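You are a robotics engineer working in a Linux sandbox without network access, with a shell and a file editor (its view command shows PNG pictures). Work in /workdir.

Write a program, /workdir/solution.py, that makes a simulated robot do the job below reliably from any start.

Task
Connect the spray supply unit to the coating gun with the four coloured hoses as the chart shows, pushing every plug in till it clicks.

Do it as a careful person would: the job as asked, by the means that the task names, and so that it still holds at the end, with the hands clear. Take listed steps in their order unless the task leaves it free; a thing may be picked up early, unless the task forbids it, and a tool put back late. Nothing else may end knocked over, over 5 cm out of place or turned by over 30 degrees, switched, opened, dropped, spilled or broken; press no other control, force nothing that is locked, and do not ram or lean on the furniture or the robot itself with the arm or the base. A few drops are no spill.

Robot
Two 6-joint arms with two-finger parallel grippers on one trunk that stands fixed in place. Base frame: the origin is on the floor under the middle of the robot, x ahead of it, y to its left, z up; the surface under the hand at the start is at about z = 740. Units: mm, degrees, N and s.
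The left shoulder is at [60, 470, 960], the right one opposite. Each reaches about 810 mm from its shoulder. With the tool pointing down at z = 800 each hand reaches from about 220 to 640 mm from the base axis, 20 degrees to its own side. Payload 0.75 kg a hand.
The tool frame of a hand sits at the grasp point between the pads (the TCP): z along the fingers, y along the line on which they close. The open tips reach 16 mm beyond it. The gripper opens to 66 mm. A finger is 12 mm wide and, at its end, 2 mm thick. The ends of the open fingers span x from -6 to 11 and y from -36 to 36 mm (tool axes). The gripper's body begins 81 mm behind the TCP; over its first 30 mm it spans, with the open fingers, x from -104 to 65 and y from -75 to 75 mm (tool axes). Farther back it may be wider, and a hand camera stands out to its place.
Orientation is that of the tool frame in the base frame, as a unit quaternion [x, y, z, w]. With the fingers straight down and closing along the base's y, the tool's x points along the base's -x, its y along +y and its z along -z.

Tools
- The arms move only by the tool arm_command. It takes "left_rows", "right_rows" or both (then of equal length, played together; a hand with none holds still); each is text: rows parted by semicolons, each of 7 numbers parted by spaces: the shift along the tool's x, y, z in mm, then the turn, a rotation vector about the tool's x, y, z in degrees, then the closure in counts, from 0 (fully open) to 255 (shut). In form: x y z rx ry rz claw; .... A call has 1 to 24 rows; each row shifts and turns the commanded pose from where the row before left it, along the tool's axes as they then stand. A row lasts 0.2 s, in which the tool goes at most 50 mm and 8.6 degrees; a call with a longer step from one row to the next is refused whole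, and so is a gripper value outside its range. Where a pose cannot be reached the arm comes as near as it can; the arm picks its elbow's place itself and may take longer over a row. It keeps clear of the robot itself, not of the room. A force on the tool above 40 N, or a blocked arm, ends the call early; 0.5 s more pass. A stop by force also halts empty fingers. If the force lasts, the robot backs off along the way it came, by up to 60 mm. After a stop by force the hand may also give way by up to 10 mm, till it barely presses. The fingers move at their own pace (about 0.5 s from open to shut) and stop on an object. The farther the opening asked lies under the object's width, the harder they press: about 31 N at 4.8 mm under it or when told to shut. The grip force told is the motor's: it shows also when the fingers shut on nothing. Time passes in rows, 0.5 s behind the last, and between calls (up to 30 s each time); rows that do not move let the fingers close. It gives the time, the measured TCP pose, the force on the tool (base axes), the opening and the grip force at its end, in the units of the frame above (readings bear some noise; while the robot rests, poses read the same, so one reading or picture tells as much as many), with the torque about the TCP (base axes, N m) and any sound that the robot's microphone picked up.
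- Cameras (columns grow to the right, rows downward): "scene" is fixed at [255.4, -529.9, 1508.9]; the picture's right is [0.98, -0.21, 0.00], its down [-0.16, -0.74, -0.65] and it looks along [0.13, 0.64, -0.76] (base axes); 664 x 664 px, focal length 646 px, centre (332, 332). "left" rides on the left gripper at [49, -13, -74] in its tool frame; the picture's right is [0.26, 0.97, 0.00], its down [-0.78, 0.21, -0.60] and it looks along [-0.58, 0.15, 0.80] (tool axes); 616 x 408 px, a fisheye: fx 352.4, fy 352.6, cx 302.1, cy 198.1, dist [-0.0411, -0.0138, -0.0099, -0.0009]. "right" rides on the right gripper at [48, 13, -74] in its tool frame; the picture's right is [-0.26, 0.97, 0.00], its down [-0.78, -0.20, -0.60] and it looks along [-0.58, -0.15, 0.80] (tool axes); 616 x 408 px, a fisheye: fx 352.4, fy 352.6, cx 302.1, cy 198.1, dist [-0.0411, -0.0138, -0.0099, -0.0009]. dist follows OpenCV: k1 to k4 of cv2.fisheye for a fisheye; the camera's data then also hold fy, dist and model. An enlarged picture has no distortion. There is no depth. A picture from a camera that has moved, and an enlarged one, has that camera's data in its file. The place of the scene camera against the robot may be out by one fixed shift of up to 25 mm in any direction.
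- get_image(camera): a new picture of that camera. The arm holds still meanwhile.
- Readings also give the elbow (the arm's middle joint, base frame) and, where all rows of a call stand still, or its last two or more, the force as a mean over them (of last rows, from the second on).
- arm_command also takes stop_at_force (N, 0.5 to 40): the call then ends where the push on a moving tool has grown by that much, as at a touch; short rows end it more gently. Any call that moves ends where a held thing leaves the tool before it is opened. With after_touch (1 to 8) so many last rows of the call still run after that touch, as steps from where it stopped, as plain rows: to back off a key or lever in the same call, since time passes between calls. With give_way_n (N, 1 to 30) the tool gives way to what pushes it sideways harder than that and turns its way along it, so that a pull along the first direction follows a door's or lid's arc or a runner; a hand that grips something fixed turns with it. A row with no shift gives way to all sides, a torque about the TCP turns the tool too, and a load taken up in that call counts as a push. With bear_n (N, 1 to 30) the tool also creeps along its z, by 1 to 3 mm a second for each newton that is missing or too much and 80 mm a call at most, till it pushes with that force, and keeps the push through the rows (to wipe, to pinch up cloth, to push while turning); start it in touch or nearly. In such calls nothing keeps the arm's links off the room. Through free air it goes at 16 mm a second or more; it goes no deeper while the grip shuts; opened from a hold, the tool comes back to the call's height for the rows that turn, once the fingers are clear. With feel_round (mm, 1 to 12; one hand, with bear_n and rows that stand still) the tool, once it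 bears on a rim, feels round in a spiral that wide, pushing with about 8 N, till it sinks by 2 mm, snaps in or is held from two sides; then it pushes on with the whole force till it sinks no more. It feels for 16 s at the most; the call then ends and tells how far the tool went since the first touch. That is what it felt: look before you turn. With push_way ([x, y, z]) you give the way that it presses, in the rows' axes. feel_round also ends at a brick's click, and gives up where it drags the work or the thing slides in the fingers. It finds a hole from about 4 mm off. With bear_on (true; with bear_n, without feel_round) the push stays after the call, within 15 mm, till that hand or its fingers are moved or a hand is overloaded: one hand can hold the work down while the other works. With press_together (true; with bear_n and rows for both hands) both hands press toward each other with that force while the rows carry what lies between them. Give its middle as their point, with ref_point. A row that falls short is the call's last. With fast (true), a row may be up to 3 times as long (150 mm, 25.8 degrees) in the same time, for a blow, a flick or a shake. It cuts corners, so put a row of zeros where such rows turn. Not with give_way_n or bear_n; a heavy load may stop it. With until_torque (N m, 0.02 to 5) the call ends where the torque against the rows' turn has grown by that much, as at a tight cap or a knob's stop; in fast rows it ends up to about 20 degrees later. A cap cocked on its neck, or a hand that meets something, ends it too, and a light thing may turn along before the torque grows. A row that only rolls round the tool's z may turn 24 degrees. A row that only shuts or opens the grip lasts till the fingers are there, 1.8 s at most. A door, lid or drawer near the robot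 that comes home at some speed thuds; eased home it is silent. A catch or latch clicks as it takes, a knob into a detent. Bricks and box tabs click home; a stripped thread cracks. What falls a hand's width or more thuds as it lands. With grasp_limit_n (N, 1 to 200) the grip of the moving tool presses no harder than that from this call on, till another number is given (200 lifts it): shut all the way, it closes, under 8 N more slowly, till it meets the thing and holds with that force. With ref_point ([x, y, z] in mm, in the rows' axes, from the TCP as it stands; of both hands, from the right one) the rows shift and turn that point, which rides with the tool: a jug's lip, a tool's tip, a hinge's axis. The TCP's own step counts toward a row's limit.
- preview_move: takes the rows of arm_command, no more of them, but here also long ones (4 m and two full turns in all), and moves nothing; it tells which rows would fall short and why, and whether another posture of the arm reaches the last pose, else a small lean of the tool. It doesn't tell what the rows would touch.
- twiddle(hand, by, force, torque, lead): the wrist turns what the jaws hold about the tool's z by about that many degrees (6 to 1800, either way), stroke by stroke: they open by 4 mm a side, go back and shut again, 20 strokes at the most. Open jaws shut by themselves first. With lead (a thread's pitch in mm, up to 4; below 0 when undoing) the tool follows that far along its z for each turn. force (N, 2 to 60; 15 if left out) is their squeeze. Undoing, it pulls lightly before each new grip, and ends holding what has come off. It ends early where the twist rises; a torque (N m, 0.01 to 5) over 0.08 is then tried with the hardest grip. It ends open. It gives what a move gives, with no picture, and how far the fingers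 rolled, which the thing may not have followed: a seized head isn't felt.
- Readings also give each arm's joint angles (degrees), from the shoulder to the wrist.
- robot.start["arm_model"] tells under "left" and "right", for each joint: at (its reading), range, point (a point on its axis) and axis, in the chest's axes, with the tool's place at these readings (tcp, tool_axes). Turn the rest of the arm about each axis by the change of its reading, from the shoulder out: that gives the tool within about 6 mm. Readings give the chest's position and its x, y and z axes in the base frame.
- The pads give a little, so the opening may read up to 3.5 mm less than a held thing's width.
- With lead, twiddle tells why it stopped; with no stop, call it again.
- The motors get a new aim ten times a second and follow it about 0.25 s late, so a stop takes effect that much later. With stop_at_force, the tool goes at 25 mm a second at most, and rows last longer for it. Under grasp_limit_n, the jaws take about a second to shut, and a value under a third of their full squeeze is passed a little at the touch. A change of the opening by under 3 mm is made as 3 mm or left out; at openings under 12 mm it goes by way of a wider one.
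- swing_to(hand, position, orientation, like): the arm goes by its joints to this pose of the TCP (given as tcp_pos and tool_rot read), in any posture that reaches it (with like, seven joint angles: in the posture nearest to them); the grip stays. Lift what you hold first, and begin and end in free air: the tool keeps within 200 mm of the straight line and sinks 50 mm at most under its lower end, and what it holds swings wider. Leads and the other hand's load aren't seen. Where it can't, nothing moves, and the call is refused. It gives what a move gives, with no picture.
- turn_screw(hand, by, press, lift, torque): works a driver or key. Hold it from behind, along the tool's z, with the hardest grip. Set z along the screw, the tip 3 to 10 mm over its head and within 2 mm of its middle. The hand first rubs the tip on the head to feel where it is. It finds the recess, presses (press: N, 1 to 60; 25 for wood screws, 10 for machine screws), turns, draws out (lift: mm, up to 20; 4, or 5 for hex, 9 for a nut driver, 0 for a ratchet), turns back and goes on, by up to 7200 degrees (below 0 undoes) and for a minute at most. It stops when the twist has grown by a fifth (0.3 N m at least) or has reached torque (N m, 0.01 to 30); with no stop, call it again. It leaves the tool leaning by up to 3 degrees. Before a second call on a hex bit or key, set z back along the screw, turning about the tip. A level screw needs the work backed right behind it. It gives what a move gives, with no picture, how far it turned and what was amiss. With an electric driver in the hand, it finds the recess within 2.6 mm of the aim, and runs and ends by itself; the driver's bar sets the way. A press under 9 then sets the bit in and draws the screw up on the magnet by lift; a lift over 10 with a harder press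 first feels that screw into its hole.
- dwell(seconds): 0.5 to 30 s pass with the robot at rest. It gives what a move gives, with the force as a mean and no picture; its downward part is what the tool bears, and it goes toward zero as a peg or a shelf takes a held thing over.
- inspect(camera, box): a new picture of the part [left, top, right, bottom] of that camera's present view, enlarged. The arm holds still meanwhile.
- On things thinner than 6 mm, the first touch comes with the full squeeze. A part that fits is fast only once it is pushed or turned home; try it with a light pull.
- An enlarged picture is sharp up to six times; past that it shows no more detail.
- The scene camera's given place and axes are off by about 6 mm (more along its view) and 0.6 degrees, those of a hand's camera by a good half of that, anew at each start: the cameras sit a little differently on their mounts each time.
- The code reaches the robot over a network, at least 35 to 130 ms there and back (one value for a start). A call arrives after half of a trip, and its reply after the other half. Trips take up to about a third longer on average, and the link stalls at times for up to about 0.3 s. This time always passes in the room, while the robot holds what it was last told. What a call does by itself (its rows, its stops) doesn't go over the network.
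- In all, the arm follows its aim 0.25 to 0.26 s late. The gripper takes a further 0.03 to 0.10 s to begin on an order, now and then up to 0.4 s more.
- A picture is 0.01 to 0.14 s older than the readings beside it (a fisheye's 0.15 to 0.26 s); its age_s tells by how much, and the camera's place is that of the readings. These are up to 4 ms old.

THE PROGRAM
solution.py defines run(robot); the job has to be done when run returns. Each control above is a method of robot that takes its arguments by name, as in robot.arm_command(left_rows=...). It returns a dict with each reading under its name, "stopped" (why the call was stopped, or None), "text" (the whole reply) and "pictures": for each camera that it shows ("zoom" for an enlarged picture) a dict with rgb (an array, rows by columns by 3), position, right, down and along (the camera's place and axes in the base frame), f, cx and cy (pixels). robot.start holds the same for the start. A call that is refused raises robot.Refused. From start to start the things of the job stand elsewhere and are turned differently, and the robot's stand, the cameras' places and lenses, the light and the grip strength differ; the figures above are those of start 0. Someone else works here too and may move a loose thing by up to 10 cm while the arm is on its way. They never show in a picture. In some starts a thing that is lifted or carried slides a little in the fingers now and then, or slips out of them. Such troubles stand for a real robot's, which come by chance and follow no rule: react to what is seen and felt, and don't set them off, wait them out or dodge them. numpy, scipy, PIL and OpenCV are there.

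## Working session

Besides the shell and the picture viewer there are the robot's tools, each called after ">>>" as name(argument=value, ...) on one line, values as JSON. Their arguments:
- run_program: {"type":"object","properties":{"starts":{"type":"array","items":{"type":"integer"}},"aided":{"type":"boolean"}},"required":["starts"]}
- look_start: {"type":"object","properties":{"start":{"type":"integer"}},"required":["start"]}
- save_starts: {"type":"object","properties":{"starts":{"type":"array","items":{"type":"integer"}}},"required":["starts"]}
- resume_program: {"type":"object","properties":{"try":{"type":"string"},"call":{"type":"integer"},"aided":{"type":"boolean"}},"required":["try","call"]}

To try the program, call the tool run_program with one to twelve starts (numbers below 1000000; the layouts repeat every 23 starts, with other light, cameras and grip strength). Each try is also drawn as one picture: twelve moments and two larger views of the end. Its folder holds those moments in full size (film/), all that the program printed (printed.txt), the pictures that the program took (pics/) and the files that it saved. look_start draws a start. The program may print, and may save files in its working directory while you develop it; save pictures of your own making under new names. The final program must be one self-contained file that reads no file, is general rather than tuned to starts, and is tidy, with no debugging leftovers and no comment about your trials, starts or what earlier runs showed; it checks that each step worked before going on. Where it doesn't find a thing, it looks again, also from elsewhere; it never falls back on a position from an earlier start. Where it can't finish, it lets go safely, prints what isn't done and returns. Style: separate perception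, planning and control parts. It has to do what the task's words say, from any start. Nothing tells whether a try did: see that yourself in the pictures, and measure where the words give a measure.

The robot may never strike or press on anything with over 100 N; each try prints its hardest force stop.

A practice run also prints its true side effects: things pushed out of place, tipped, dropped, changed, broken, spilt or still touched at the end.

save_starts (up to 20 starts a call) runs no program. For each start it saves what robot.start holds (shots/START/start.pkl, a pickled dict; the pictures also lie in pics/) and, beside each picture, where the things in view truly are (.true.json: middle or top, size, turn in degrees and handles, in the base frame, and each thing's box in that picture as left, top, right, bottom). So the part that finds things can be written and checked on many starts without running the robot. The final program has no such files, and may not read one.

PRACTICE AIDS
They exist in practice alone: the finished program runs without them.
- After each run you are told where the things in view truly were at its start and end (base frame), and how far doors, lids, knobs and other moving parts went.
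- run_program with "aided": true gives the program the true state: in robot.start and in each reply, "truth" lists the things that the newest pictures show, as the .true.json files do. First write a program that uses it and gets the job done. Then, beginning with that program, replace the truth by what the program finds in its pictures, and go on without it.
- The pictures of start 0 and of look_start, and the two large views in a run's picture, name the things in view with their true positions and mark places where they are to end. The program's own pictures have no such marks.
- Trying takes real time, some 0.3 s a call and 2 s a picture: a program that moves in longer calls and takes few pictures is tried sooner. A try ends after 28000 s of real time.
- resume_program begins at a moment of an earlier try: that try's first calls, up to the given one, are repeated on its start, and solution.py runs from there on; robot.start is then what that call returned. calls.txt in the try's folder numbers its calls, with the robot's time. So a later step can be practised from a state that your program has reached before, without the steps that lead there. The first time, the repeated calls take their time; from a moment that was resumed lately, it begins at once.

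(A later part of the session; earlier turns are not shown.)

```bash
cd /workdir; cat parts/40_job.py
```

```text
class Job:
    """The steps of the job, from finding the units to checking the plugs."""
    MOST_TRIES = 7
    # The force in N and the lean (see plugging_pose) of each push, till the plug clicks.
    PUSHES = ((17, (0, 0)), (20, (0, 0)), (20, (2, 0)), (20, (0, 2)), (20, (0, -2)), (20, (-2, 0)), (24, (0, 0)))

    def __init__(self, robot):
        self.robot = robot
        self.bench = Bench(robot.start)
        self.arms = {side: Arm(robot, side, self.bench) for side in ('left', 'right')}
        self.parked = set()
        self.links = []

    # ----- The room that the arms share

    def boxes(self):
        return self.bench.boxes() + [plug_box(link.socket) for link in self.links if link.done]

    def park(self, arm):
        if arm.side not in self.parked:
            arm.travel(Pose(np.array([270, 500 * arm.chain.outward, 990.0]), tool_axes(0, 0)), self.boxes())
            self.parked.add(arm.side)

    def use(self, side):
        """The arm on this side, with the other one out of its way."""
        self.park(self.arms['left' if side == 'right' else 'right'])
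        self.parked.discard(side)
        return self.arms[side]

    def look_at(self, side, target, distance, ways):
        """A picture of the target, from the first of these ways that the arm reaches; or None."""
        hand = viewpoint(self.arms[side].chain, self.arms[side].mount, target, distance, ways, self.boxes())
        if hand is None:
            return None
        try:
            arm = self.use(side)
            arm.asked_opening = FULL_OPENING
            arm.travel(hand, self.boxes())
        except Setback as setback:
            print(f'On the way to a picture, {setback}')
            return None
        return arm.look()

    def overlook(self, target, distance, pitch):
        """A picture of the target from the front, by the handier arm if it can take one; or None."""
        sides = sorted(self.arms, key=lambda side: (np.linalg.norm(self.arms[side].chain.shoulder - target)
                                                    + 120 * (side in self.parked)))
        views = (self.look_at(side, target, distance, inward(self.arms[side].chain, pitch)) for side in sides)
        return next(filter(None, views), None)

    # ----- Finding things

    def find_unit(self, side, unit):
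        """Finds the unit's sockets from above and from the front, which also shows how the hand truly lies."""
        arm = self.arms[side]
        views = [arm.view_of(self.robot.start['pictures'][side])]
        arm.mount = measure_mount(views)
        row = socket_row(arm.view_of(views[0].picture), unit)
        first = np.array([480, 230 if unit == 'supply' else 0, SOCKET_Z])
        targets = [first + shift * Y_AXIS for shift in (0, 110, -110, 220, -220, 55, -55, 165, -165, 0)]
        for target in targets:
            view = self.look_at(side, row.mean(0) if len(row) else target, 340, inward(arm.chain, 0))
            if view is not None:
                views.append(view)
                arm.mount = measure_mount(views)
                view = arm.view_of(view.picture)
            seen, row = len(row), [] if view is None else socket_row(view, unit)
            if len(row) == 4:
                self.bench.add_rings(side, view, unit, range(4), sharpened(view, row, unit))
                return self.calibrate(side, unit)
            if len(row) < seen:
                row = []
        raise Setback(f'the sockets of the {unit} unit were not found')

    def calibrate(self, side, unit):
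        """Sights the unit's sockets from several ways, which shows how the arm's joints truly stand."""
        for distance, pitch, yaws in ((215, 25, (0, 15, 30)), (240, 10, (60, 45, 30)), (240, 10, (-55, -40, -25, -10))):
            ways = inward(self.arms[side].chain, pitch, yaws)
            view = self.look_at(side, self.bench.socket(unit, 1.5), distance, ways)
            if view is not None:
                indices, rings = known_rings(view, self.bench.socket(unit, np.arange(4)))
                if len(rings) > 1:
                    self.bench.add_rings(side, view, unit, indices, sharpened(view, rings, unit))

    def read_labels(self, side, unit):
        """Pictures of the labels above the unit's sockets."""
        arm, labels = self.arms[side], {}
        areas = np.array([label_points(self.bench.socket(unit, index), unit) for index in range(4)])
        for aside in (15, 60, -60, 110, -110):
            target = self.bench.socket(unit, 1.5) + [0, aside * arm.chain.outward, 20]
            if self.look_at(side, target, 310, inward(arm.chain, 20)):
                view = arm.look(areas.reshape(-1, 3))
                for index, area in enumerate(areas):
                    if view.shows(area).mean() > 0.98:
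                        labels.setdefault(index, printed(view, area))
            if len(labels) == len(areas):
                return [labels[index] for index in sorted(labels)]
        raise Setback(f'the labels of the {unit} unit could not be read')

    def read_chart(self, side, unit):
        """For each hose colour, the index of its socket on the unit."""
        labels = self.read_labels(side, unit)
        around = target = self.bench.socket(unit, 1.5) + [215, 0, 110]
        other = 'left' if side == 'right' else 'right'
        for hand, distance, aside in ((side, 400, 0), (side, 400, 0), (other, 400, 0), (side, 460, 50),
                                      (side, 340, -50), (other, 460, -50), (other, 340, 50)):
            view = self.look_at(hand, target + aside * Y_AXIS, distance, inward(self.arms[hand].chain, 12))
            fields = chart_fields(view, unit, around) if view else {}
            if fields:
                points = np.reshape(list(fields.values()), (-1, 3))
                target = points.mean(0)
            if len(fields) == len(VIVID) and (column := read_column(self.arms[hand].look(points), fields, labels)):
                return column
        raise Setback(f'the chart could not be read for the {unit} unit')

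    def note_plugs(self, view, links):
        """Gives each plug in the view to the open link of its colour that expects one nearest to it."""
        face = min(x for x, _ in self.bench.middles.values())
        for colour in {link.colour for link in links}:
            ends = [link for link in self.links if link.colour == colour and not link.done]
            found = find_plugs(view, colour, self.boxes(), lambda places: np.abs(places[:, 0] - face + 120) < 190)
            for end in ends:
                found += find_in_socket(view, colour, end.socket, self.boxes()) if end.tries else []
            for plug, _ in sorted(found, key=lambda each: each[1]):
                link = min(ends, key=lambda end: np.linalg.norm(end.place - plug.p))
                if link in links:
                    link.plug = plug
        for link in links:
            link.place = link.place if link.plug is None else link.plug.p

    def table_targets(self, beyond):
        """Places along the table in front of the units, up to so far beyond the middles of their rows of sockets."""
        (face, left), (_, right) = self.bench.middles['supply'], self.bench.middles['gun']
        return [np.array([face - 110, y, TABLE]) for y in np.arange(right - beyond, left + beyond, 115)]

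    def overview(self):
        """Looks along the hoses, for their plugs and for which hose lies across which."""
        for target in self.table_targets(175):
            view = self.overlook(target, 330, -18)
            if view is not None:
                self.note_plugs(view, [link for link in self.links if link.plug is None])
                for upper, lower, y in crossings(view, target, self.boxes()):
                    for link, top in itertools.product(self.links, repeat=2):
                        if ((top.colour, link.colour) == (upper, lower) and top.unit == link.unit
                                and link.beyond(y * Y_AXIS) > -60):
                            link.under.add(top)

    def survey(self, links):
        """Looks over the table till the plugs of these links are found, the likeliest places first."""
        for pitch, beyond in ((-18, 275), (0, 335)):
            targets = self.table_targets(beyond)
            while targets and (missing := [link for link in links if link.plug is None]):
                gaps = [min(abs(link.place[1] - y) for link in missing) for _, y, _ in targets]
                view = self.overlook(targets.pop(np.argmin(gaps)), 330, pitch)
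                if view is not None:
                    self.note_plugs(view, missing)

    # ----- Taking a plug

    def plan(self, link, obstacles, only_shift):
        """How to take the link's plug: to plug it in, or else to lay it in a better place."""
        boxes, plans = self.boxes(), []
        for arm in self.arms.values():
            plans += [] if only_shift else plugging_plans(arm.chain, link.plug, obstacles, link.socket, boxes)
            plans += shifting_plans(arm.chain, link.plug, obstacles, boxes)
        variety = np.random.default_rng(link.tries).uniform(0, 2 * (link.tries - link.shifts - 1), len(plans))
        detour = 9 + 6 * link.shifts
        costs = {plan: plan.cost + extra + 2 * (plan.side in self.parked) + (0 if plan.plugs_in else detour)
                 for plan, extra in zip(plans, variety)}
        while costs:
            plan = min(costs, key=lambda each: costs[each] + link.handicaps[each.side])
            del costs[plan]
            arm, above = self.arms[plan.side], backed(plan.hand, 70)
            if arm.chain.reaches(plan.hand) and arm.chain.reaches(above):
                if plan.side in self.parked or arm.can_go(above, backed(plan.hand, -4)):
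                    return plan
                link.handicaps[plan.side] += 1.5
        raise Setback('there is no way to take the plug')

    def examine(self, link, plan):
        """Measures the link's plug from above, with the hand that is to take it. Returns the picture."""
        view = self.look_at(plan.side, link.plug.p, 195, downward(self.arms[plan.side].chain.angles(plan.hand)[0]))
        if view is None:
            link.handicaps[plan.side] += 10
            raise Setback('the plug cannot be seen from close by')
        link.plug = None
        self.note_plugs(view, [link])
        if link.plug is None:
            raise Setback('the plug is no longer where it was seen')
        self.measure(self.arms[plan.side].look(round_plug(link.plug, 20)), link, [3, 3, 1.5, 6, 5])
        return view

    def measure(self, view, link, spread):
        """Sharpens what is known of the plug's pose, if its outline is clear."""
        plug, support, match = fit_plug(view, link.colour, link.plug, spread, self.bench.boxes())
        if support > 0.45 and match > 0.3:
            link.plug, link.place = plug, plug.p
        elif best_match(view, link.colour, link.plug, [1.5, 1.5, 1, 2, 2, 0.1])[1] < 0.35:
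            link.plug = None
            raise Setback('the plug is not where it was expected')

    def take_hold(self, arm, link, grasp):
        """Shuts the fingers on the plug. Returns the hand's pose in the plug's frame."""
        def hand():
            return lying(link.plug.p, link.plug.heading) @ grasp.hand

        arm.asked_opening = grasp.opening
        arm.move(*route(arm.chain, arm.pose, backed(hand(), 70), grasp.opening + 10, self.boxes()), backed(hand(), 36))
        self.measure(arm.look(round_plug(link.plug, 20)), link, [3, 3, 2.5, 2.5, 3])
        arm.reach(backed(hand(), 18), 2.0)
        arm.reach(backed(hand(), grasp.rise), 2.2)
        if grasp.rise > 0.8:
            arm.grip(grasp.width + 1)
            arm.move(hand())
        grip = replace(grasp, skew=0, pitch=grasp.pitch - link.plug.tilt, roll=0).hand
        link.plug = None
        arm.grip(0)
        self.check_hold(arm, grasp.on_hose)
        return grip

    def pick(self, arm, link, grasp, slide):
        """Takes the plug, slides it free and lifts it. Returns the hand's pose in the plug's frame."""
        stuck = link.in_socket
        grip = self.take_hold(arm, link, grasp)
        if stuck:
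            self.pull_out(arm, grip)
        else:
            free = arm.pose.shifted(slide + 8 * Z_AXIS)
            if slide.any() and clearance(stacked([free]), grasp.width, self.boxes()) > 4 and arm.chain.reaches(free):
                arm.move(arm.pose.shifted(8 * Z_AXIS), free, stride=10.0)
            arm.move(backed(arm.pose, 55))
            arm.anchor()
        self.check_hold(arm, grasp.on_hose)
        return grip

    @staticmethod
    def check_hold(arm, on_hose=False):
        low, high = (2.5, 9) if on_hose else (12, 19.5)
        if not low < arm.opening < high:
            raise Setback(f'the fingers are {arm.opening:.0f} mm apart, so they do not hold the plug')

    def held(self, view, link, grip):
        """The hand's pose in the frame of the plug that it holds, as the view shows it."""
        fits = []
        for pitch in (0, 15, -15, 30, -30):
            prior = (view.hand @ grip.inverse()).varied([0, 0, 0, 0, pitch, 0])
            fits.append(fit_plug(view, link.colour, prior, [4, 0.7, 3, 3, 8]))
            if fits[-1][1] > 0.56:
                break
        plug, support, _ = max(fits, key=lambda fit: fit[1] + 0.2 * fit[2])
        if support < 0.42:
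            raise Setback('the plug has moved too far in the fingers')
        axis = plug.R[:, 0]
        side = unit_vector(np.cross(axis, view.hand.R[:, 2]))
        return Pose(plug.p, np.c_[axis, side, np.cross(axis, side)]).inverse() @ view.hand

    def put_down(self, arm, link, spot, grasp):
        hand = backed(spot @ grasp.upright, 4)
        arm.travel(backed(hand, 30), self.boxes())
        arm.reach(hand, 3.0)
        link.place = spot.p
        self.let_go(arm, grasp.opening)

    def let_go(self, arm, opening):
        arm.grip(opening)
        arm.move(backed(arm.pose, 70))
        arm.anchor()

    # ----- Plugging in

    def sight(self, arm, link, socket, grip, within):
        """A picture of the held plug before its socket, the hold on the plug, and a test for what the plug hides."""
        self.check_hold(arm)
        around = socket + grid([0], [-1, 1], [-1, 1]) * (within + 13)
        view = arm.look(np.vstack([around, round_plug(arm.pose @ grip.inverse(), 5)]))
        grip = self.held(view, link, grip)
        return view, grip, behind_plug(view, view.hand @ grip.inverse())

    def find_socket(self, arm, link, grip, roll):
        """Carries the plug to its socket. Returns the socket's place and the hold on the plug, from one picture."""
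        expected = link.socket
        below = 0.7 * max(arm.chain.angles(grip)[1] - 24, 0)  # the flatter the fingers lie, the more the plug hides
        middle = abs(arm.mount.p[1]) - 6  # the camera looks between the fingers from one side
        for aside in (middle, middle + 9, middle - 10):
            arm.travel(plugging_pose(grip, expected - [0, aside * arm.chain.outward, below], roll, 45), self.boxes())
            view, grip, hidden = self.sight(arm, link, expected, grip, 16)
            for guess in find_rings(view, expected, (26, 26), hidden):
                socket, support = fit_ring(view, guess, RING_RADIUS[link.unit], [6, 6, 6], hidden)
                if support > 0.3 and np.abs(guess - expected).max() <= 16:
                    return socket, grip
        raise Setback('the socket was not seen')

    def choose_roll(self, arm, link, grip):
        roll, cost = best_roll(arm.chain, grip, link.socket, self.boxes())
        if cost > 26 or grip.local(np.zeros(3))[2] > TIP_Z + 1.5:
            raise Setback('the plug lies badly in the fingers')
        return roll

    def plug_in(self, arm, link, grip):
        grip = self.held(arm.look(round_plug(arm.pose @ grip.inverse(), 8)), link, grip)
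        roll = self.choose_roll(arm, link, grip)
        socket, grip = self.find_socket(arm, link, grip, roll)
        for _ in range(3):
            arm.move(plugging_pose(grip, socket, roll, 28), stride=10.0)
            view, grip, hidden = self.sight(arm, link, socket, grip, 6)
            self.choose_roll(arm, link, grip)
            ring, support = max((fit_ring(view, socket + shift, RING_RADIUS[link.unit], [3, 6, 6], hidden)
                                 for shift in grid([0], [0, -2, 2], [0, -2, 2])), key=lambda fit: fit[1])
            socket = ring if support > 0.35 else socket
            if self.push_home(arm, grip, socket, roll):
                link.done, link.place = True, link.socket
                return self.let_go(arm, 26)
            self.check_hold(arm)
            self.pull_out(arm, grip)
            arm.move(plugging_pose(grip, socket, roll, 45))
            arm.anchor()
        raise Setback('the plug did not click in')

    def push_home(self, arm, grip, socket, roll):
        """Sets the plug's tip into the socket and pushes, wiggling it if need be. Returns whether it clicked."""
        plug, socket = grip.local(np.zeros(3)), socket + 0.8 * Z_AXIS  # the hand sinks as it goes in

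        def short():
            return socket[0] - SEAT - arm.pose.place(plug)[0]

        for stops in ((15,), (38, 15), (38, 15)):  # a new run-up lets the joints settle anew
            arm.move(*(plugging_pose(grip, socket, roll, by) for by in stops), stride=5.0)
            if np.linalg.norm((arm.pose.place(plug) - socket)[1:]) < 2.2:
                break
        arm.move(plugging_pose(grip, socket, roll, 6.5), stride=3.0)
        arm.sounds.clear()
        if short() > 10:
            arm.push(plugging_pose(grip, socket, roll, 5), plug, 6)
        for force, lean in self.PUSHES:
            if arm.heard('snap') or not -1 < short() < 10:
                break
            arm.push(plugging_pose(grip, socket, roll, 2, lean), plug, force)
        if arm.heard('snap') and short() > 1.5:  # the catch takes a little before the plug is right home
            arm.push(plugging_pose(grip, socket, roll), plug, 12)
        return arm.heard('snap')

    def press_again(self, arm, link, grasp):
        """Pushes in a plug that stands out of its socket. The last check shows whether it has gone home."""
        link.pressed = True
        plug = self.take_hold(arm, link, grasp).local(np.zeros(3))
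        home = arm.pose.shifted(3 * X_AXIS)
        for force in (14, 20):
            arm.push(home, plug, force)
        link.done, link.place = True, link.socket
        self.let_go(arm, grasp.opening)

    @staticmethod
    def pull_out(arm, grip):
        """Draws the held plug straight out of the socket."""
        out = arm.pose.shifted(-20 * X_AXIS)
        for force in (2, 10, 18, 26):
            arm.push(out, grip.local(np.zeros(3)), -force)
            if arm.pose.p[0] < out.p[0] + 10:
                return
        raise Setback('the plug sticks in the socket')

    # ----- The whole job

    def prepare(self, link, only_shift):
        """Finds the link's plug, and settles on a plan with the hand that has looked at it last.

        Returns the plan, that hand's picture and what lies round the plug.
        """
        self.survey([link])
        if link.plug is None:
            raise Setback('the plug was not found')
        plan = self.plan(link, np.zeros((0, 3)), only_shift)
        for _ in range(3):
            side, view = plan.side, self.examine(link, plan)
            obstacles = clutter(view, link.colour, link.plug, self.boxes())
            plan = self.plan(link, obstacles, only_shift)
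            if plan.side == side:
                return plan, view, obstacles
        raise Setback('neither hand can take the plug')

    def connect(self, link, only_shift):
        """Takes the link's plug, and plugs it in or lays it in a better place.

        With only_shift, that is where it can rest while the other end of its hose is plugged in.
        """
        plan, view, obstacles = self.prepare(link, only_shift)
        arm = self.arms[plan.side]
        least = max(link.beyond(link.rest), link.beyond(link.place)) - 20 if only_shift else 60
        if not plan.plugs_in:
            link.shifts += 1
            table = link.socket * [1, 1, 0] + [-110, link.outward * max(least, link.beyond(link.place)), TABLE]
            view = self.look_at(plan.side, table, 330, inward(arm.chain, -18)) or view
        spot = plan_spot(self.bench.chains.values(), arm.chain, link, plan.grasp, least, view, self.boxes())
        if spot is None and not plan.plugs_in:
            link.handicaps[plan.side] += 3
            raise Setback('there is no better place for the plug')
        spot = spot or lying([*link.place[:2], TABLE + HEX_RADIUS], link.plug.heading)
        try:
            if link.in_socket and plan.plugs_in and not link.pressed:
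                return self.press_again(arm, link, plan.grasp)
            grip = self.pick(arm, link, plan.grasp, slide_free(link.plug, plan.grasp, obstacles))
            if plan.plugs_in:
                self.plug_in(arm, link, grip)
            else:
                self.put_down(arm, link, spot, plan.grasp)
                link.plug = spot
        except Setback:
            self.recover(arm, link, spot, plan.grasp)
            raise
        finally:
            link.drag_other()

    def recover(self, arm, link, spot, grasp):
        """Lays down what the hand holds, and takes the hand up."""
        if arm.asked_opening == 0 and arm.opening > 2 and arm.pose.p[2] > TABLE + 35:
            with suppress(Setback):
                arm.move(arm.pose.shifted(-np.clip(arm.pose.p[0] - link.socket[0] + 50, 0, 40) * X_AXIS))
                return self.put_down(arm, link, spot, grasp)
        if not link.done:
            link.place = np.array([*arm.pose.p[:2], TABLE])
        self.let_go(arm, grasp.opening)

    def lay_out(self, columns):
        """Makes the links from the chart's columns, which give for each unit and colour the index of a socket."""
        for colour in columns['supply']:
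            ends = [Link(colour, unit, column[colour], self.bench.socket(unit, column[colour]),
                         self.bench.socket(unit, 1.5) + [-110, 130 * OUTWARD[unit], -50])
                    for unit, column in columns.items()]
            ends[0].other, ends[1].other = ends[::-1]
            self.links += ends

    def open_links(self):
        return [link for link in self.links if not link.done and link.tries < self.MOST_TRIES]

    def connect_all(self):
        while links := self.open_links():
            link = min(links, key=lambda each: lateness(each, self.links))
            only_shift = link.other in links and link.other.exposed and link.other.tries < 3
            link = link.other if only_shift else link
            link.tries += 1
            try:
                self.connect(link, only_shift)
                if link.done and link.other.done:
                    for each in self.open_links():
                        each.plug = None
                    self.survey(self.open_links())
            except Setback as setback:
                print(f'{link}: {setback}')

    def check(self, unit):
        """Looks whether the unit's plugs are still home. One that two pictures show standing out is open again."""
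        plugged = [link for link in self.links if link.done and link.unit == unit]
        doubts = dict.fromkeys(plugged, 0)
        for pitch, aside in ((0, 0), (10, 50), (10, -50), (-10, 0)):
            view = doubts and self.overlook(self.bench.socket(unit, 1.5) + [-SEAT, aside, 0], 270, pitch)
            if view:
                arm = next(arm for side, arm in self.arms.items() if side not in self.parked)
                gaps = {link: stand_out(arm.look(round_plug(seated(link.socket), 14)), link.colour, link.socket,
                                        self.bench.boxes()) for link in plugged}
                usual = np.median([gap for gap in gaps.values() if np.isfinite(gap)] or [0])
                excess = {link: gaps[link] - usual - (2.7 if link.pressed else 1.5) for link in doubts}
                doubts = {link: count + (excess[link] > 0) for link, count in doubts.items()
                          if excess[link] > 0 or np.isnan(excess[link])}
        for link in (link for link, count in doubts.items() if count >= 2):
            print(f'{link}: the plug is no longer home')
            link.done, link.plug = False, None

    def work(self):
        columns = {}
        for side, unit in (('left', 'supply'), ('right', 'gun')):
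            self.find_unit(side, unit)
            columns[unit] = self.read_chart(side, unit)
        self.lay_out(columns)
        self.overview()
        self.survey(self.links)
        while self.open_links():
            self.connect_all()
            for unit in columns:
                self.check(unit)


def run(robot):
    job = Job(robot)
    try:
        job.work()
    except Setback as setback:
        print(f'Given up: {setback}')
    for arm in job.arms.values():
        with suppress(Setback):
            job.park(arm)
    for link in job.links:
        if not link.done:
            print(f'Not done: {link}')
```

```bash
cd /workdir; cat parts/00_head.py parts/10_vision.py
```

```text
"""Connects the spray supply unit to the coating gun with four hoses, as the chart shows.

The file has three parts. Perception finds sockets, plugs and the chart in the pictures of the hand
cameras. Planning chooses hands, grasps and paths. Control moves the arms and checks every step.
Lengths are in mm and angles in degrees.
"""
import copy
import itertools
import re
from contextlib import suppress
from dataclasses import dataclass, field, replace
from functools import cached_property

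import cv2
import numpy as np
from scipy.optimize import least_squares, linear_sum_assignment
from scipy.spatial.transform import Rotation

# The bench and the two units. The units face the robot; each has a row of four sockets.
TABLE = 740.0
SOCKET_Z = TABLE + 50.5
SOCKET_PITCH = 46.0
RING_RADIUS = {'supply': 10.3, 'gun': 10.12}  # the ring's dark rim shows only on the light face
UNIT_HALF_WIDTH = 107.0
UNIT_DEPTH = 110.0
UNIT_HEIGHT = {'supply': 110.0, 'gun': 90.0}
UNIT_TOP_LOAD = {'supply': (12.0, 125.0), 'gun': (15.0, 135.0)}  # gauges, gun: set back by, height
OUTWARD = {'supply': 1, 'gun': -1}  # the way along y that leads away from the other unit
LABEL_SIZE = {'supply': (45.0, 15.0), 'gun': (26.0, 25.0)}

# The chart leans back behind the units. Each of its bars joins two fields that name sockets.
CHART_LEAN = 19.0
FIELD_SIZE = {'supply': (150.0, 52.0), 'gun': (80.0, 52.0)}

# A plug, in its own frame: the origin is the middle of the hexagon, x points to the tip.
HEX_RADIUS = 8.5
HEX_HALF = 12.8
PLUG_HALF = 23.0
FERRULE_END = 4.25
SEAT = 10.8  # from the middle of a plug that is home to the front of the socket's ring
HOSE_LENGTH = 470.0
HOSE_REACH = 390.0  # along the table, from a socket to the loose end of its hose
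VIVID = ('blue', 'yellow', 'red')  # the fourth hose is white

# The gripper, in the tool frame.
TIP_Z = 16.0
TIP_X = (-1.3, 9.0)
FULL_OPENING = 66.0

X_AXIS, Y_AXIS, Z_AXIS = np.eye(3)


def unit_vector(v):
    return v / np.maximum(np.linalg.norm(v, axis=-1, keepdims=True), 1e-9)


def turn(vector):
    return Rotation.from_rotvec(vector, degrees=True).as_matrix()


def turn_of(matrix):
    return Rotation.from_matrix(matrix).as_rotvec(degrees=True)


def grid(*axes):
    return np.stack(np.meshgrid(*axes, indexing='ij'), -1).reshape(-1, len(axes)).astype(float)


@dataclass(frozen=True, eq=False)
class Pose:
    """A place and an orientation, or a stack of them."""
    p: np.ndarray
    R: np.ndarray = field(default_factory=lambda: np.eye(3))

    def __matmul__(self, other):
        return Pose(self.p + other.p @ self.R.T, self.R @ other.R)

    def inverse(self):
        return Pose(-self.p @ self.R, self.R.T)

    def place(self, points):
        return points @ np.swapaxes(self.R, -1, -2) + (self.p if self.p.ndim == 1 else self.p[:, None])

    def local(self, points):
        return (points - self.p) @ self.R

    def shifted(self, by):
        return Pose(self.p + by, self.R)

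    def varied(self, change):
        """The pose after a shift, then a yaw, pitch and roll, all in its own axes."""
        change = np.asarray(change, float)
        return self @ Pose(change[..., :3], Rotation.from_euler('ZYX', change[..., 3:], degrees=True).as_matrix())

    @property
    def heading(self):
        return np.degrees(np.arctan2(self.R[1, 0], self.R[0, 0]))

    @property
    def tilt(self):
        return np.degrees(np.arcsin(self.R[2, 0]))


@dataclass(frozen=True, eq=False)
class Box:
    """A block whose sides lie along the base axes."""
    low: np.ndarray
    high: np.ndarray

    def distance(self, points):
        gap = np.maximum(self.low - points, points - self.high)
        return np.linalg.norm(np.maximum(gap, 0), axis=-1) + np.minimum(gap.max(-1), 0)

    def planes(self, margin=0.0):
        return np.vstack([np.eye(3), -np.eye(3)]), np.r_[self.high, -self.low] + margin


# ======================================================================================================
# Perception
# ======================================================================================================

def ramp(value, low, high):
    return np.clip((value - low) / (high - low), 0, 1)


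def sample(image, pixels):
    """The image's values at these pixels, which may come in an array of any shape."""
    flat = pixels.reshape(-1, 2).astype(np.float32)
    padded = np.resize(flat, (len(flat) // 1000 + 1, 1000, 2)) if len(flat) else np.zeros((1, 1, 2), np.float32)
    values = cv2.remap(image, padded, None, cv2.INTER_LINEAR, borderMode=cv2.BORDER_REPLICATE)
    return values.reshape(-1, *image.shape[2:])[:len(flat)].reshape(pixels.shape[:-1] + image.shape[2:])


def hidden_by(planes, eye, points):
    """Whether the line from the eye to each point passes through the convex body inside the planes."""
    normals, offsets = planes
    room = offsets - normals @ eye
    rate = (points - eye) @ normals.T
    at = room / np.where(np.abs(rate) < 1e-9, 1e-9, rate)
    return np.where(rate < 0, at, 0).max(-1).clip(0) < np.where(rate >= 0, at, 1).min(-1).clip(None, 1)


def finger_planes(opening, side, margin):
    """One finger as a wedge, in the tool frame; side is +1 or -1."""
    normals = np.array([[0, 0, 1], [0, -side, -0.105], [0, side, 0.46], [-1, 0, 0.39], [1, 0, 0.34], [1, 0, 0],
                        [0, 0, -1]])
    at_tip = np.array([0, -opening / 2, opening / 2 + 2, -TIP_X[0], TIP_X[1], TIP_X[1] + 13, TIP_Z + 62])
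    return normals, at_tip + normals[:, 2] * TIP_Z + margin


class View:
    """A picture of a hand camera, with the poses of that camera and of its hand."""

    def __init__(self, picture, hand, mount, opening, joints=None, cast=1.0):
        self.picture, self.hand, self.mount, self.opening = picture, hand, mount, opening
        self.joints, self.cast = joints, cast
        self.size = np.array(picture['rgb'].shape[1::-1])
        self.camera = hand @ mount
        self.eye = self.camera.p
        self.focal = np.array([picture['f'], picture.get('fy', picture['f'])])
        self.centre = np.array([picture['cx'], picture['cy']])
        self.bend = np.r_[picture['dist'][::-1], 1] if picture.get('model') == 'fisheye' else None

    def from_hand(self, hand):
        return View(self.picture, hand, self.mount, self.opening, self.joints, self.cast)

    def project(self, points):
        local = self.camera.local(points)
        if self.bend is None:
            return local[..., :2] / np.maximum(local[..., 2:], 1) * self.focal + self.centre
        angle = np.minimum(np.arctan2(np.hypot(local[..., :1], local[..., 1:2]), local[..., 2:]), 1.3)
        return unit_vector(local[..., :2]) * angle * np.polyval(self.bend, angle ** 2) * self.focal + self.centre

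    def ray(self, pixels):
        flat = (np.asarray(pixels, float) - self.centre) / self.focal
        angle = radius = np.linalg.norm(flat, axis=-1, keepdims=True)
        if self.bend is None:
            angle = np.arctan(radius)
        else:
            for _ in range(8):
                angle = np.minimum(radius / np.polyval(self.bend, angle ** 2), 1.3)
        return np.concatenate([unit_vector(flat) * np.sin(angle), np.cos(angle)], -1) @ self.camera.R.T

    def at_height(self, pixels, z):
        ray = self.ray(pixels)
        return self.eye + ray * (z - self.eye[2]) / np.minimum(ray[..., 2:], -1e-3)

    def scale(self, point):
        """Pixels to a millimetre at the point."""
        return self.focal[0] / np.linalg.norm(point - self.eye)

    def shows(self, points, boxes=(), margin=1.0):
        """Whether each point is in the picture, and not behind a finger or one of the boxes."""
        pixels = self.project(points)
        seen = ((pixels > 2) & (pixels < self.size - 3)).all(-1)
        for side in (1, -1):
            seen &= ~hidden_by(finger_planes(self.opening, side, margin), self.mount.p, self.hand.local(points))
        for box in boxes:
            seen &= ~hidden_by(box.planes(), self.eye, points)
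        return seen

    @cached_property
    def rgb(self):
        balanced = np.minimum(self.picture['rgb'] / self.cast, 255 / np.max(self.cast))
        return cv2.GaussianBlur(balanced.astype(np.float32), (0, 0), 0.7)

    @cached_property
    def tone(self):
        return cv2.GaussianBlur(np.sqrt(self.picture['rgb'].astype(np.float32) / 255 + 0.02), (0, 0), 1.0)

    @cached_property
    def goldness(self):
        red, green, blue = cv2.split(self.rgb)
        return (np.minimum(red, green) - blue) / (green + 20)

    @cached_property
    def colours(self):
        """For each hose colour, how much each pixel looks like it, from 0 to 1. Brass counts as yellow."""
        red, green, blue = cv2.split(self.rgb)
        darkest = np.minimum(np.minimum(red, green), blue)
        glare = ramp(darkest, 105, 130)
        yellower, redder = np.minimum(red, green) - blue, red - np.maximum(green, blue)
        maps = {'yellow': np.maximum(ramp(self.goldness, 0.2, 0.42), glare * ramp(yellower, 30, 48))
                * ramp(green / (red + 1), 0.45, 0.6),
                'red': np.maximum(ramp(redder / (red + 20), 0.25, 0.42), glare * ramp(redder, 17, 30)),
                'blue': np.maximum(ramp((blue - np.maximum(green, 1.25 * red)) / (blue + 20), 0.1, 0.25),
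                                   glare * ramp(blue - red, 15, 27) * ramp(blue - green, 5, 15))}
        tint = 1 - darkest / (np.maximum(np.maximum(red, green), blue) + 1)
        size = int(np.clip(36 * self.focal[0] / (self.eye[2] - TABLE), 15, 401))
        ground = cv2.morphologyEx(darkest, cv2.MORPH_OPEN, np.ones((size, size), np.uint8))
        ground = np.maximum(ground, 0.75 * np.median(darkest[green > 1.12 * red + 3].tolist() or [80]))
        maps['white'] = (ramp(darkest / ground, 1.15, 1.45) * ramp(tint, 0.24, 0.15) * ramp(green / (red + 1), 1.2, 1.1)
                         * (1 - np.maximum(maps['red'], maps['blue'])))
        return maps


def colour_cast(view):
    """The camera's gain in each colour against green, from the grey of the fingers."""
    pixels = grid(*(np.arange(10, side - 10, 4) for side in view.size))
    grey = sample(view.rgb, pixels[~view.shows(view.eye + 300 * view.ray(pixels), margin=-3)]) + 1
    return np.median(grey / grey[:, 1:2], axis=0) ** 0.8


# ----- Fitting outlines to the edges in a picture

def line(start, end, count):
    """Points along a straight edge, clear of its ends, with their tangents."""
    start, end = np.asarray(start, float), np.asarray(end, float)
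    along = np.linspace(0.1, 0.9, count)[:, None]
    return np.hstack([start + along * (end - start), np.tile(unit_vector(end - start), (count, 1))])


def arc(centre, radius, first, second, angles):
    """Points along a circle, with their tangents."""
    cos, sin = np.cos(np.radians(angles))[:, None], np.sin(np.radians(angles))[:, None]
    return np.hstack([centre + radius * (cos * first + sin * second), cos * second - sin * first])


def projected_outline(view, pose, outline):
    pixels = view.project(pose.place(outline[:, :3]))
    along = unit_vector(view.project(pose.place(outline[:, :3] + 0.1 * outline[:, 3:])) - pixels)
    return pixels, along[..., ::-1] * [-1, 1]


def nearest_edges(image, pixels, normals, reach, faint):
    """How far along each normal the likeliest edge lies, in pixels, and its strength from 0 to 1."""
    steps = np.arange(-reach - 2, reach + 2.01, 0.5)
    tangents = normals[:, None, ::-1] * [1, -1]
    rows = pixels[:, None] + normals[:, None] * steps[:, None]
    values = sum(sample(image, rows + side * tangents) for side in (-2, 0, 2)) / 3
    rise = np.linalg.norm(values[:, 6:] - values[:, :-6], axis=2)
    offsets = (steps[6:] + steps[:-6])[1:-1] / 2
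    before, here, after = rise[:, :-2], rise[:, 1:-1], rise[:, 2:]
    strength = ((here >= before) & (here >= after)) * here ** 2 / (here ** 2 + faint ** 2)
    best = np.arange(len(pixels)), (strength * np.exp(-(offsets / reach) ** 2)).argmax(1)
    bend = np.minimum(before[best] - 2 * here[best] + after[best], -1e-6)
    return offsets[best[1]] + np.clip(0.25 * (before[best] - after[best]) / bend, -0.5, 0.5), strength[best]


def fit_outline(view, outline_at, prior, spread, change, reaches, faint=0.035):
    """Moves an outline onto the picture's edges.

    The pose is the prior after a change (see Pose.varied) whose parts are expected within spread.
    outline_at(pose) gives the edges that can be seen; reaches tells how far to look in each round, in mm.
    An edge with the contrast faint counts half. Returns the pose and the share of the outline that lies on edges.
    """
    change, spread = np.array(change, float), np.array(spread, float)
    scale = view.scale(prior.p)
    support = 0.0
    for reach in np.maximum(np.array(reaches) * scale, 1.5):
        outline = outline_at(prior.varied(change))
        if len(outline) < 12:
            return prior, 0.0
        pixels, normals = projected_outline(view, prior.varied(change), outline)
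        offsets, strength = nearest_edges(view.tone, pixels, normals, reach, faint)
        targets = pixels + normals * offsets[:, None]
        noise = max(reach / 4, 0.5)
        for _ in range(4):
            trials = prior.varied(change + np.vstack([np.zeros(6), 0.01 * np.eye(6)]))
            misses = ((view.project(trials.place(outline[:, :3])) - targets) * normals).sum(-1) / noise
            slopes = (misses[1:] - misses[0]) / 0.01
            weights = 0.5 * strength / (1 + misses[0] ** 2)
            change -= np.linalg.solve((slopes * weights) @ slopes.T + np.diag(spread ** -2),
                                      (slopes * weights) @ misses[0] + change / spread ** 2)
        support = np.mean(strength * np.exp(-(misses[0] * noise / max(0.15 * scale, 1.0)) ** 2))
    return prior.varied(change), support


# ----- The camera's place on the hand

def fingertip_outline(opening, side):
    """The edges of the fingertips that the camera sees; it sits on the side -side of the tool's y."""
    (front, back), half = TIP_X, opening / 2
    edges = [line((back, side * half, TIP_Z), (back + 6.3, side * half, TIP_Z - 20), 10),
             line((back, -side * (half + 1), TIP_Z), (back + 4.4, -side * (half + 2.4), TIP_Z - 14), 10)]
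    for y in (half, -half):
        edges += [line((back, y, TIP_Z), (front, y, TIP_Z), 8),
                  line((front, y, TIP_Z), (front - 2.8, y, TIP_Z - 14), 10)]
    return np.vstack(edges)


def measure_mount(views):
    """The camera's true pose in the tool frame, from where the open fingertips show in the views."""
    mount = views[0].mount
    outline = fingertip_outline(views[0].opening, -np.sign(mount.p[1]))
    own = [View(view.picture, Pose(np.zeros(3)), mount, view.opening) for view in views]
    shifts = grid(*[np.arange(-9, 9.1, 0.75)] * 3)
    normals = projected_outline(own[0], own[0].hand, outline)[1]
    pixels = own[0].project(outline[:, :3] + shifts[:, None])
    score = 0
    for view in own:
        inner, outer = (sample(view.tone, pixels + step * normals) for step in (-2, 2))
        rise = np.linalg.norm(outer - inner, axis=-1)
        score = score + (rise / (rise + 0.05)).mean(1)
    start = np.r_[shifts[score.argmax()], 0, 0, 0]
    fits = [fit_outline(view, lambda pose: outline, view.hand, [4, 4, 4, 0.01, 0.01, 0.01], start, [1, 0.7, 0.5])
            for view in own]
    best = max(support for _, support in fits)
    return mount.shifted(-np.median([pose.p for pose, support in fits if support > 0.8 * best], axis=0))


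# ----- Sockets

def nothing(points):
    return np.zeros(points.shape[:-1], bool)


def find_rings(view, centre, half_size, hidden=nothing):
    """The brass rings of the sockets, as points in the upright plane through centre, the clearest first."""
    ys, zs = (np.arange(-half, half + 0.1) for half in half_size)
    points = centre + grid([0], ys, zs).reshape(len(ys), len(zs), 3)
    seen = view.shows(points) & ~hidden(points)
    pixels = view.project(points)
    gold, light = sample(view.goldness, pixels).clip(0, 0.6), sample(view.tone[..., 0], pixels)
    radius = np.hypot(*np.mgrid[-18:19, -18:19])

    def mean(image, inner, outer):
        kernel = ((radius >= inner) & (radius <= outer)).astype(np.float32)
        share, total = (cv2.filter2D(part.astype(np.float32), -1, kernel / kernel.sum(), borderType=cv2.BORDER_CONSTANT)
                        for part in (seen, image * seen))
        return total / np.maximum(share, 1e-3), share

    (hole, hole_seen), (ring, ring_seen) = mean(light, 0, 2.3), mean(light, 5.5, 9)
    score = (mean(gold, 5.5, 9)[0] - mean(gold, 14, 17)[0]) * (0.4 + ramp(hole / (ring + 0.01), 1, 0.5))
    score = (score * (hole < 0.97 * ring) * (hole_seen > 0.5) * (ring_seen > 0.5)).astype(np.float32)
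    peaks = (score > 0.11) & (score == cv2.dilate(score, np.ones((25, 25), np.uint8)))
    return points[peaks][np.argsort(-score[peaks])]


def fit_ring(view, guess, radius, spread, hidden=nothing):
    """The middle of a socket's ring, ranged by its size, and how well the ring's outline fits."""
    circle = arc(np.zeros(3), radius, Y_AXIS, Z_AXIS, np.arange(0, 360, 3.0))

    def outline_at(pose):
        points = pose.place(circle[:, :3])
        return circle[view.shows(points) & ~hidden(points)]

    pose, support = fit_outline(view, outline_at, Pose(guess), [*spread, 1, 1, 0.1], np.zeros(6),
                                [2, 1.4, 1, 0.7, 0.6], faint=0.15)
    return pose.p, support


# ----- Plugs

def lying(place, heading):
    return Pose(np.array(place, float), turn([0, 0, heading]))


def round_plug(plug, margin):
    """The corners of a block round the plug."""
    return plug.place(grid([-1, 1], [-1, 1], [-1, 1]) * [PLUG_HALF + margin, HEX_RADIUS + margin, margin / 2])


def behind_plug(view, plug):
    """A test for whether the plug hides points from the view."""
    half = np.array([PLUG_HALF - 4, HEX_RADIUS, HEX_RADIUS])
    planes = Box(-half - 8 * X_AXIS, half - 5 * X_AXIS).planes(0.7)
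    return lambda points: hidden_by(planes, plug.local(view.eye), plug.local(points))


def plug_match(view, colour, poses, boxes=()):
    """How well the picture's colours fit a plug in each of a stack of poses, from about 0 to 1."""
    axis, sight = poses.R[:, :, 0], unit_vector(poses.p - view.eye)
    side = np.cross(axis, sight)
    sin = np.linalg.norm(side, axis=1, keepdims=True).clip(0.25, 1)
    side, bulge = side / sin, np.sqrt(1 - sin ** 2) / sin
    from_behind = (axis * sight).sum(1, keepdims=True) > 0

    def seen_as(name, along, across):
        along = np.broadcast_to(along, (len(axis), np.shape(along)[-1]))
        points = (poses.p[:, None, None] + along[:, :, None, None] * axis[:, None, None]
                  + np.array(across)[:, None] * side[:, None, None]).reshape(len(axis), -1, 3)
        seen = view.shows(points, boxes, margin=0.5)
        values = sample(view.colours[name], view.project(points))
        return ((values * seen).sum(1) + 0.3) / (seen.sum(1) + 0.6), seen.mean(1)

    front = HEX_HALF + 6.5 * bulge
    rear = np.where(from_behind, -HEX_HALF + 7.5 * bulge, -HEX_HALF - 6.5 * bulge)
    body, shown = seen_as(colour, rear + 2 + np.linspace(0, 1, 6) * (front - rear - 4), [-5.5, -2.5, 0, 2.5, 5.5])
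    beside = seen_as(colour, np.linspace(-9, 11, 5), [-11.5, -10, 10, 11.5])[0]
    ahead = seen_as(colour, front + np.array([2.5, 5]) / sin, [-6, -4.5, 4.5, 6])[0]
    neck = seen_as(colour, np.minimum(rear, -HEX_HALF - 5 * bulge) - [5, 8], [-8.5, -7.5, 7.5, 8.5])[0]
    ferrule = seen_as('yellow', np.minimum(rear, -HEX_HALF + 3 * bulge) - [2.5, 4.5, 6.5], [-2.5, 0, 2.5])[0]
    hose = seen_as(colour, np.array([-27, -31, -35]), [-2, 0, 2])[0]
    return (body * (0.4 + 0.4 * ferrule + 0.2 * hose) - 0.4 * beside - 0.3 * ahead - 0.1 * neck) * ramp(shown, 0.3, 0.7)


def best_match(view, colour, prior, spread, boxes=(), rounds=5):
    """Narrows a random search round the prior. Returns the best change (see Pose.varied) and its match."""
    rng = np.random.default_rng(0)
    spread = np.array(spread, float)
    middle, width = np.zeros(6), spread
    for _ in range(rounds):
        changes = middle + width * rng.standard_normal((300, 6))
        scores = plug_match(view, colour, prior.varied(changes), boxes) - 0.01 * ((changes / spread) ** 2).sum(1)
        elite = changes[np.argsort(-scores)[:25]]
        middle, width = elite.mean(0), elite.std(0) + 0.08 * spread
    return middle, plug_match(view, colour, prior.varied(middle[None]), boxes)[0]


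def find_plugs(view, colour, boxes, area=lambda places: True):
    """The plugs of this colour that lie on the table in the area, roughly: (pose, match), the clearest first."""
    thickness = cv2.distanceTransform((view.colours[colour] > 0.5).astype(np.uint8), cv2.DIST_L2, 5)
    thickness = cv2.GaussianBlur(thickness, (0, 0), 1.5)
    pixels = np.argwhere((thickness > 2) & (thickness == cv2.dilate(thickness, np.ones((7, 7), np.uint8))))
    places = view.at_height(pixels[:, ::-1], TABLE + HEX_RADIUS)
    ranges = np.linalg.norm(places - view.eye, axis=1)
    radii = thickness[tuple(pixels.T)] * ranges / view.focal[0]
    likely = (radii > 4.6) & (radii < 15) & (ranges < 2 * (view.eye[2] - TABLE) + 60)
    likely &= view.shows(places, boxes) & area(places)
    starts = grid([-4, 0, 4], [-4, 0, 4], [0], np.arange(0, 360, 15), [0], [0])
    found, tried = [], []
    for place in places[likely][np.argsort(-radii[likely])]:
        if len(tried) == 10 or any(np.linalg.norm(place - other) < 12 for other in tried):
            continue
        tried.append(place)
        scores = plug_match(view, colour, Pose(place).varied(starts), boxes)
        if scores.max() > 0.3:
            prior = Pose(place).varied(starts[scores.argmax()])
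            change, match = best_match(view, colour, prior, [4, 3, 0.5, 10, 1, 0.1], boxes, rounds=4)
            found.append((prior.varied(change), match))
    found.sort(key=lambda plug: -plug[1])
    return [(pose, match) for k, (pose, match) in enumerate(found)
            if match > 0.55 and all(np.linalg.norm(pose.p - other.p) > 25 for other, _ in found[:k])]


def seated(socket):
    """The pose of a plug that is home in the socket."""
    return Pose(socket - SEAT * X_AXIS)


def find_in_socket(view, colour, socket, boxes):
    """Like find_plugs, for a plug that sticks in the socket, home or not."""
    prior = seated(socket - 3 * X_AXIS)
    change, match = best_match(view, colour, prior, [4, 3, 2, 4, 5, 0.1], boxes)
    return [(prior.varied(change), match)] if match > 0.55 and np.abs(change[:3]).max() < 11 else []


def plug_outline(view, pose):
    """The edges of the hexagon and of the ferrule's end that the view shows."""
    eye = pose.local(view.eye)
    angles = np.radians(np.arange(0, 360, 60))
    corners = HEX_RADIUS * np.c_[0 * angles, np.sin(angles), np.cos(angles)]
    middles = (corners + np.roll(corners, -1, 0)) / 2
    facing = ((eye - middles) * middles).sum(1) > 0
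    half = HEX_HALF * X_AXIS
    edges = []
    for k, corner in enumerate(corners):
        if facing[k] or facing[k - 1]:
            edges.append(line(corner - half, corner + half, 12))
        if facing[k]:
            edges += [line(corner + end, corners[(k + 1) % 6] + end, 7) for end in (half, -half)]
    up = unit_vector(eye * [0, 1, 1])
    edges.append(arc(-(PLUG_HALF - 0.4) * X_AXIS, FERRULE_END, up, np.cross(X_AXIS, up), np.linspace(-70, 70, 10)))
    edges = np.vstack(edges)
    return edges[view.shows(pose.place(edges[:, :3]), margin=0.4)]


def fit_plug(view, colour, prior, spread, boxes=()):
    """The exact pose of a plug near the prior, how well its edges fit and how well its colours do."""
    spread = np.r_[spread, 1e3]
    rough = best_match(view, colour, prior, np.r_[spread[:5], 0.1], boxes)[0]
    fits = []
    for start, roll in itertools.product((rough[:5], np.zeros(5)), (0, 15, 30, 45)):
        pose, support = fit_outline(view, lambda at: plug_outline(view, at), prior, spread, np.r_[start, roll],
                                    [2.5, 2, 1.4, 1, 0.6, 0.4])
        fits.append((pose, support, plug_match(view, colour, pose.varied(np.zeros((1, 6))), boxes)[0]))
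    return max(fits, key=lambda fit: fit[1] + 0.5 * fit[2])


def stand_out(view, colour, socket, boxes):
    """How far the plug stands out of its seat: infinite if the socket is empty, NaN if that is unclear."""
    fits = [fit_plug(view, colour, seated(socket - out * X_AXIS), [2.5, 2.5, 2, 2, 2], boxes) for out in (0, 4, 8)]
    plug, support, _ = max(fits, key=lambda fit: fit[1])
    if support > 0.45:
        return seated(socket).p[0] - view.at_height(view.project(plug.p), socket[2])[0]
    return np.inf if len(find_rings(view, socket, (20, 20))) else np.nan
```

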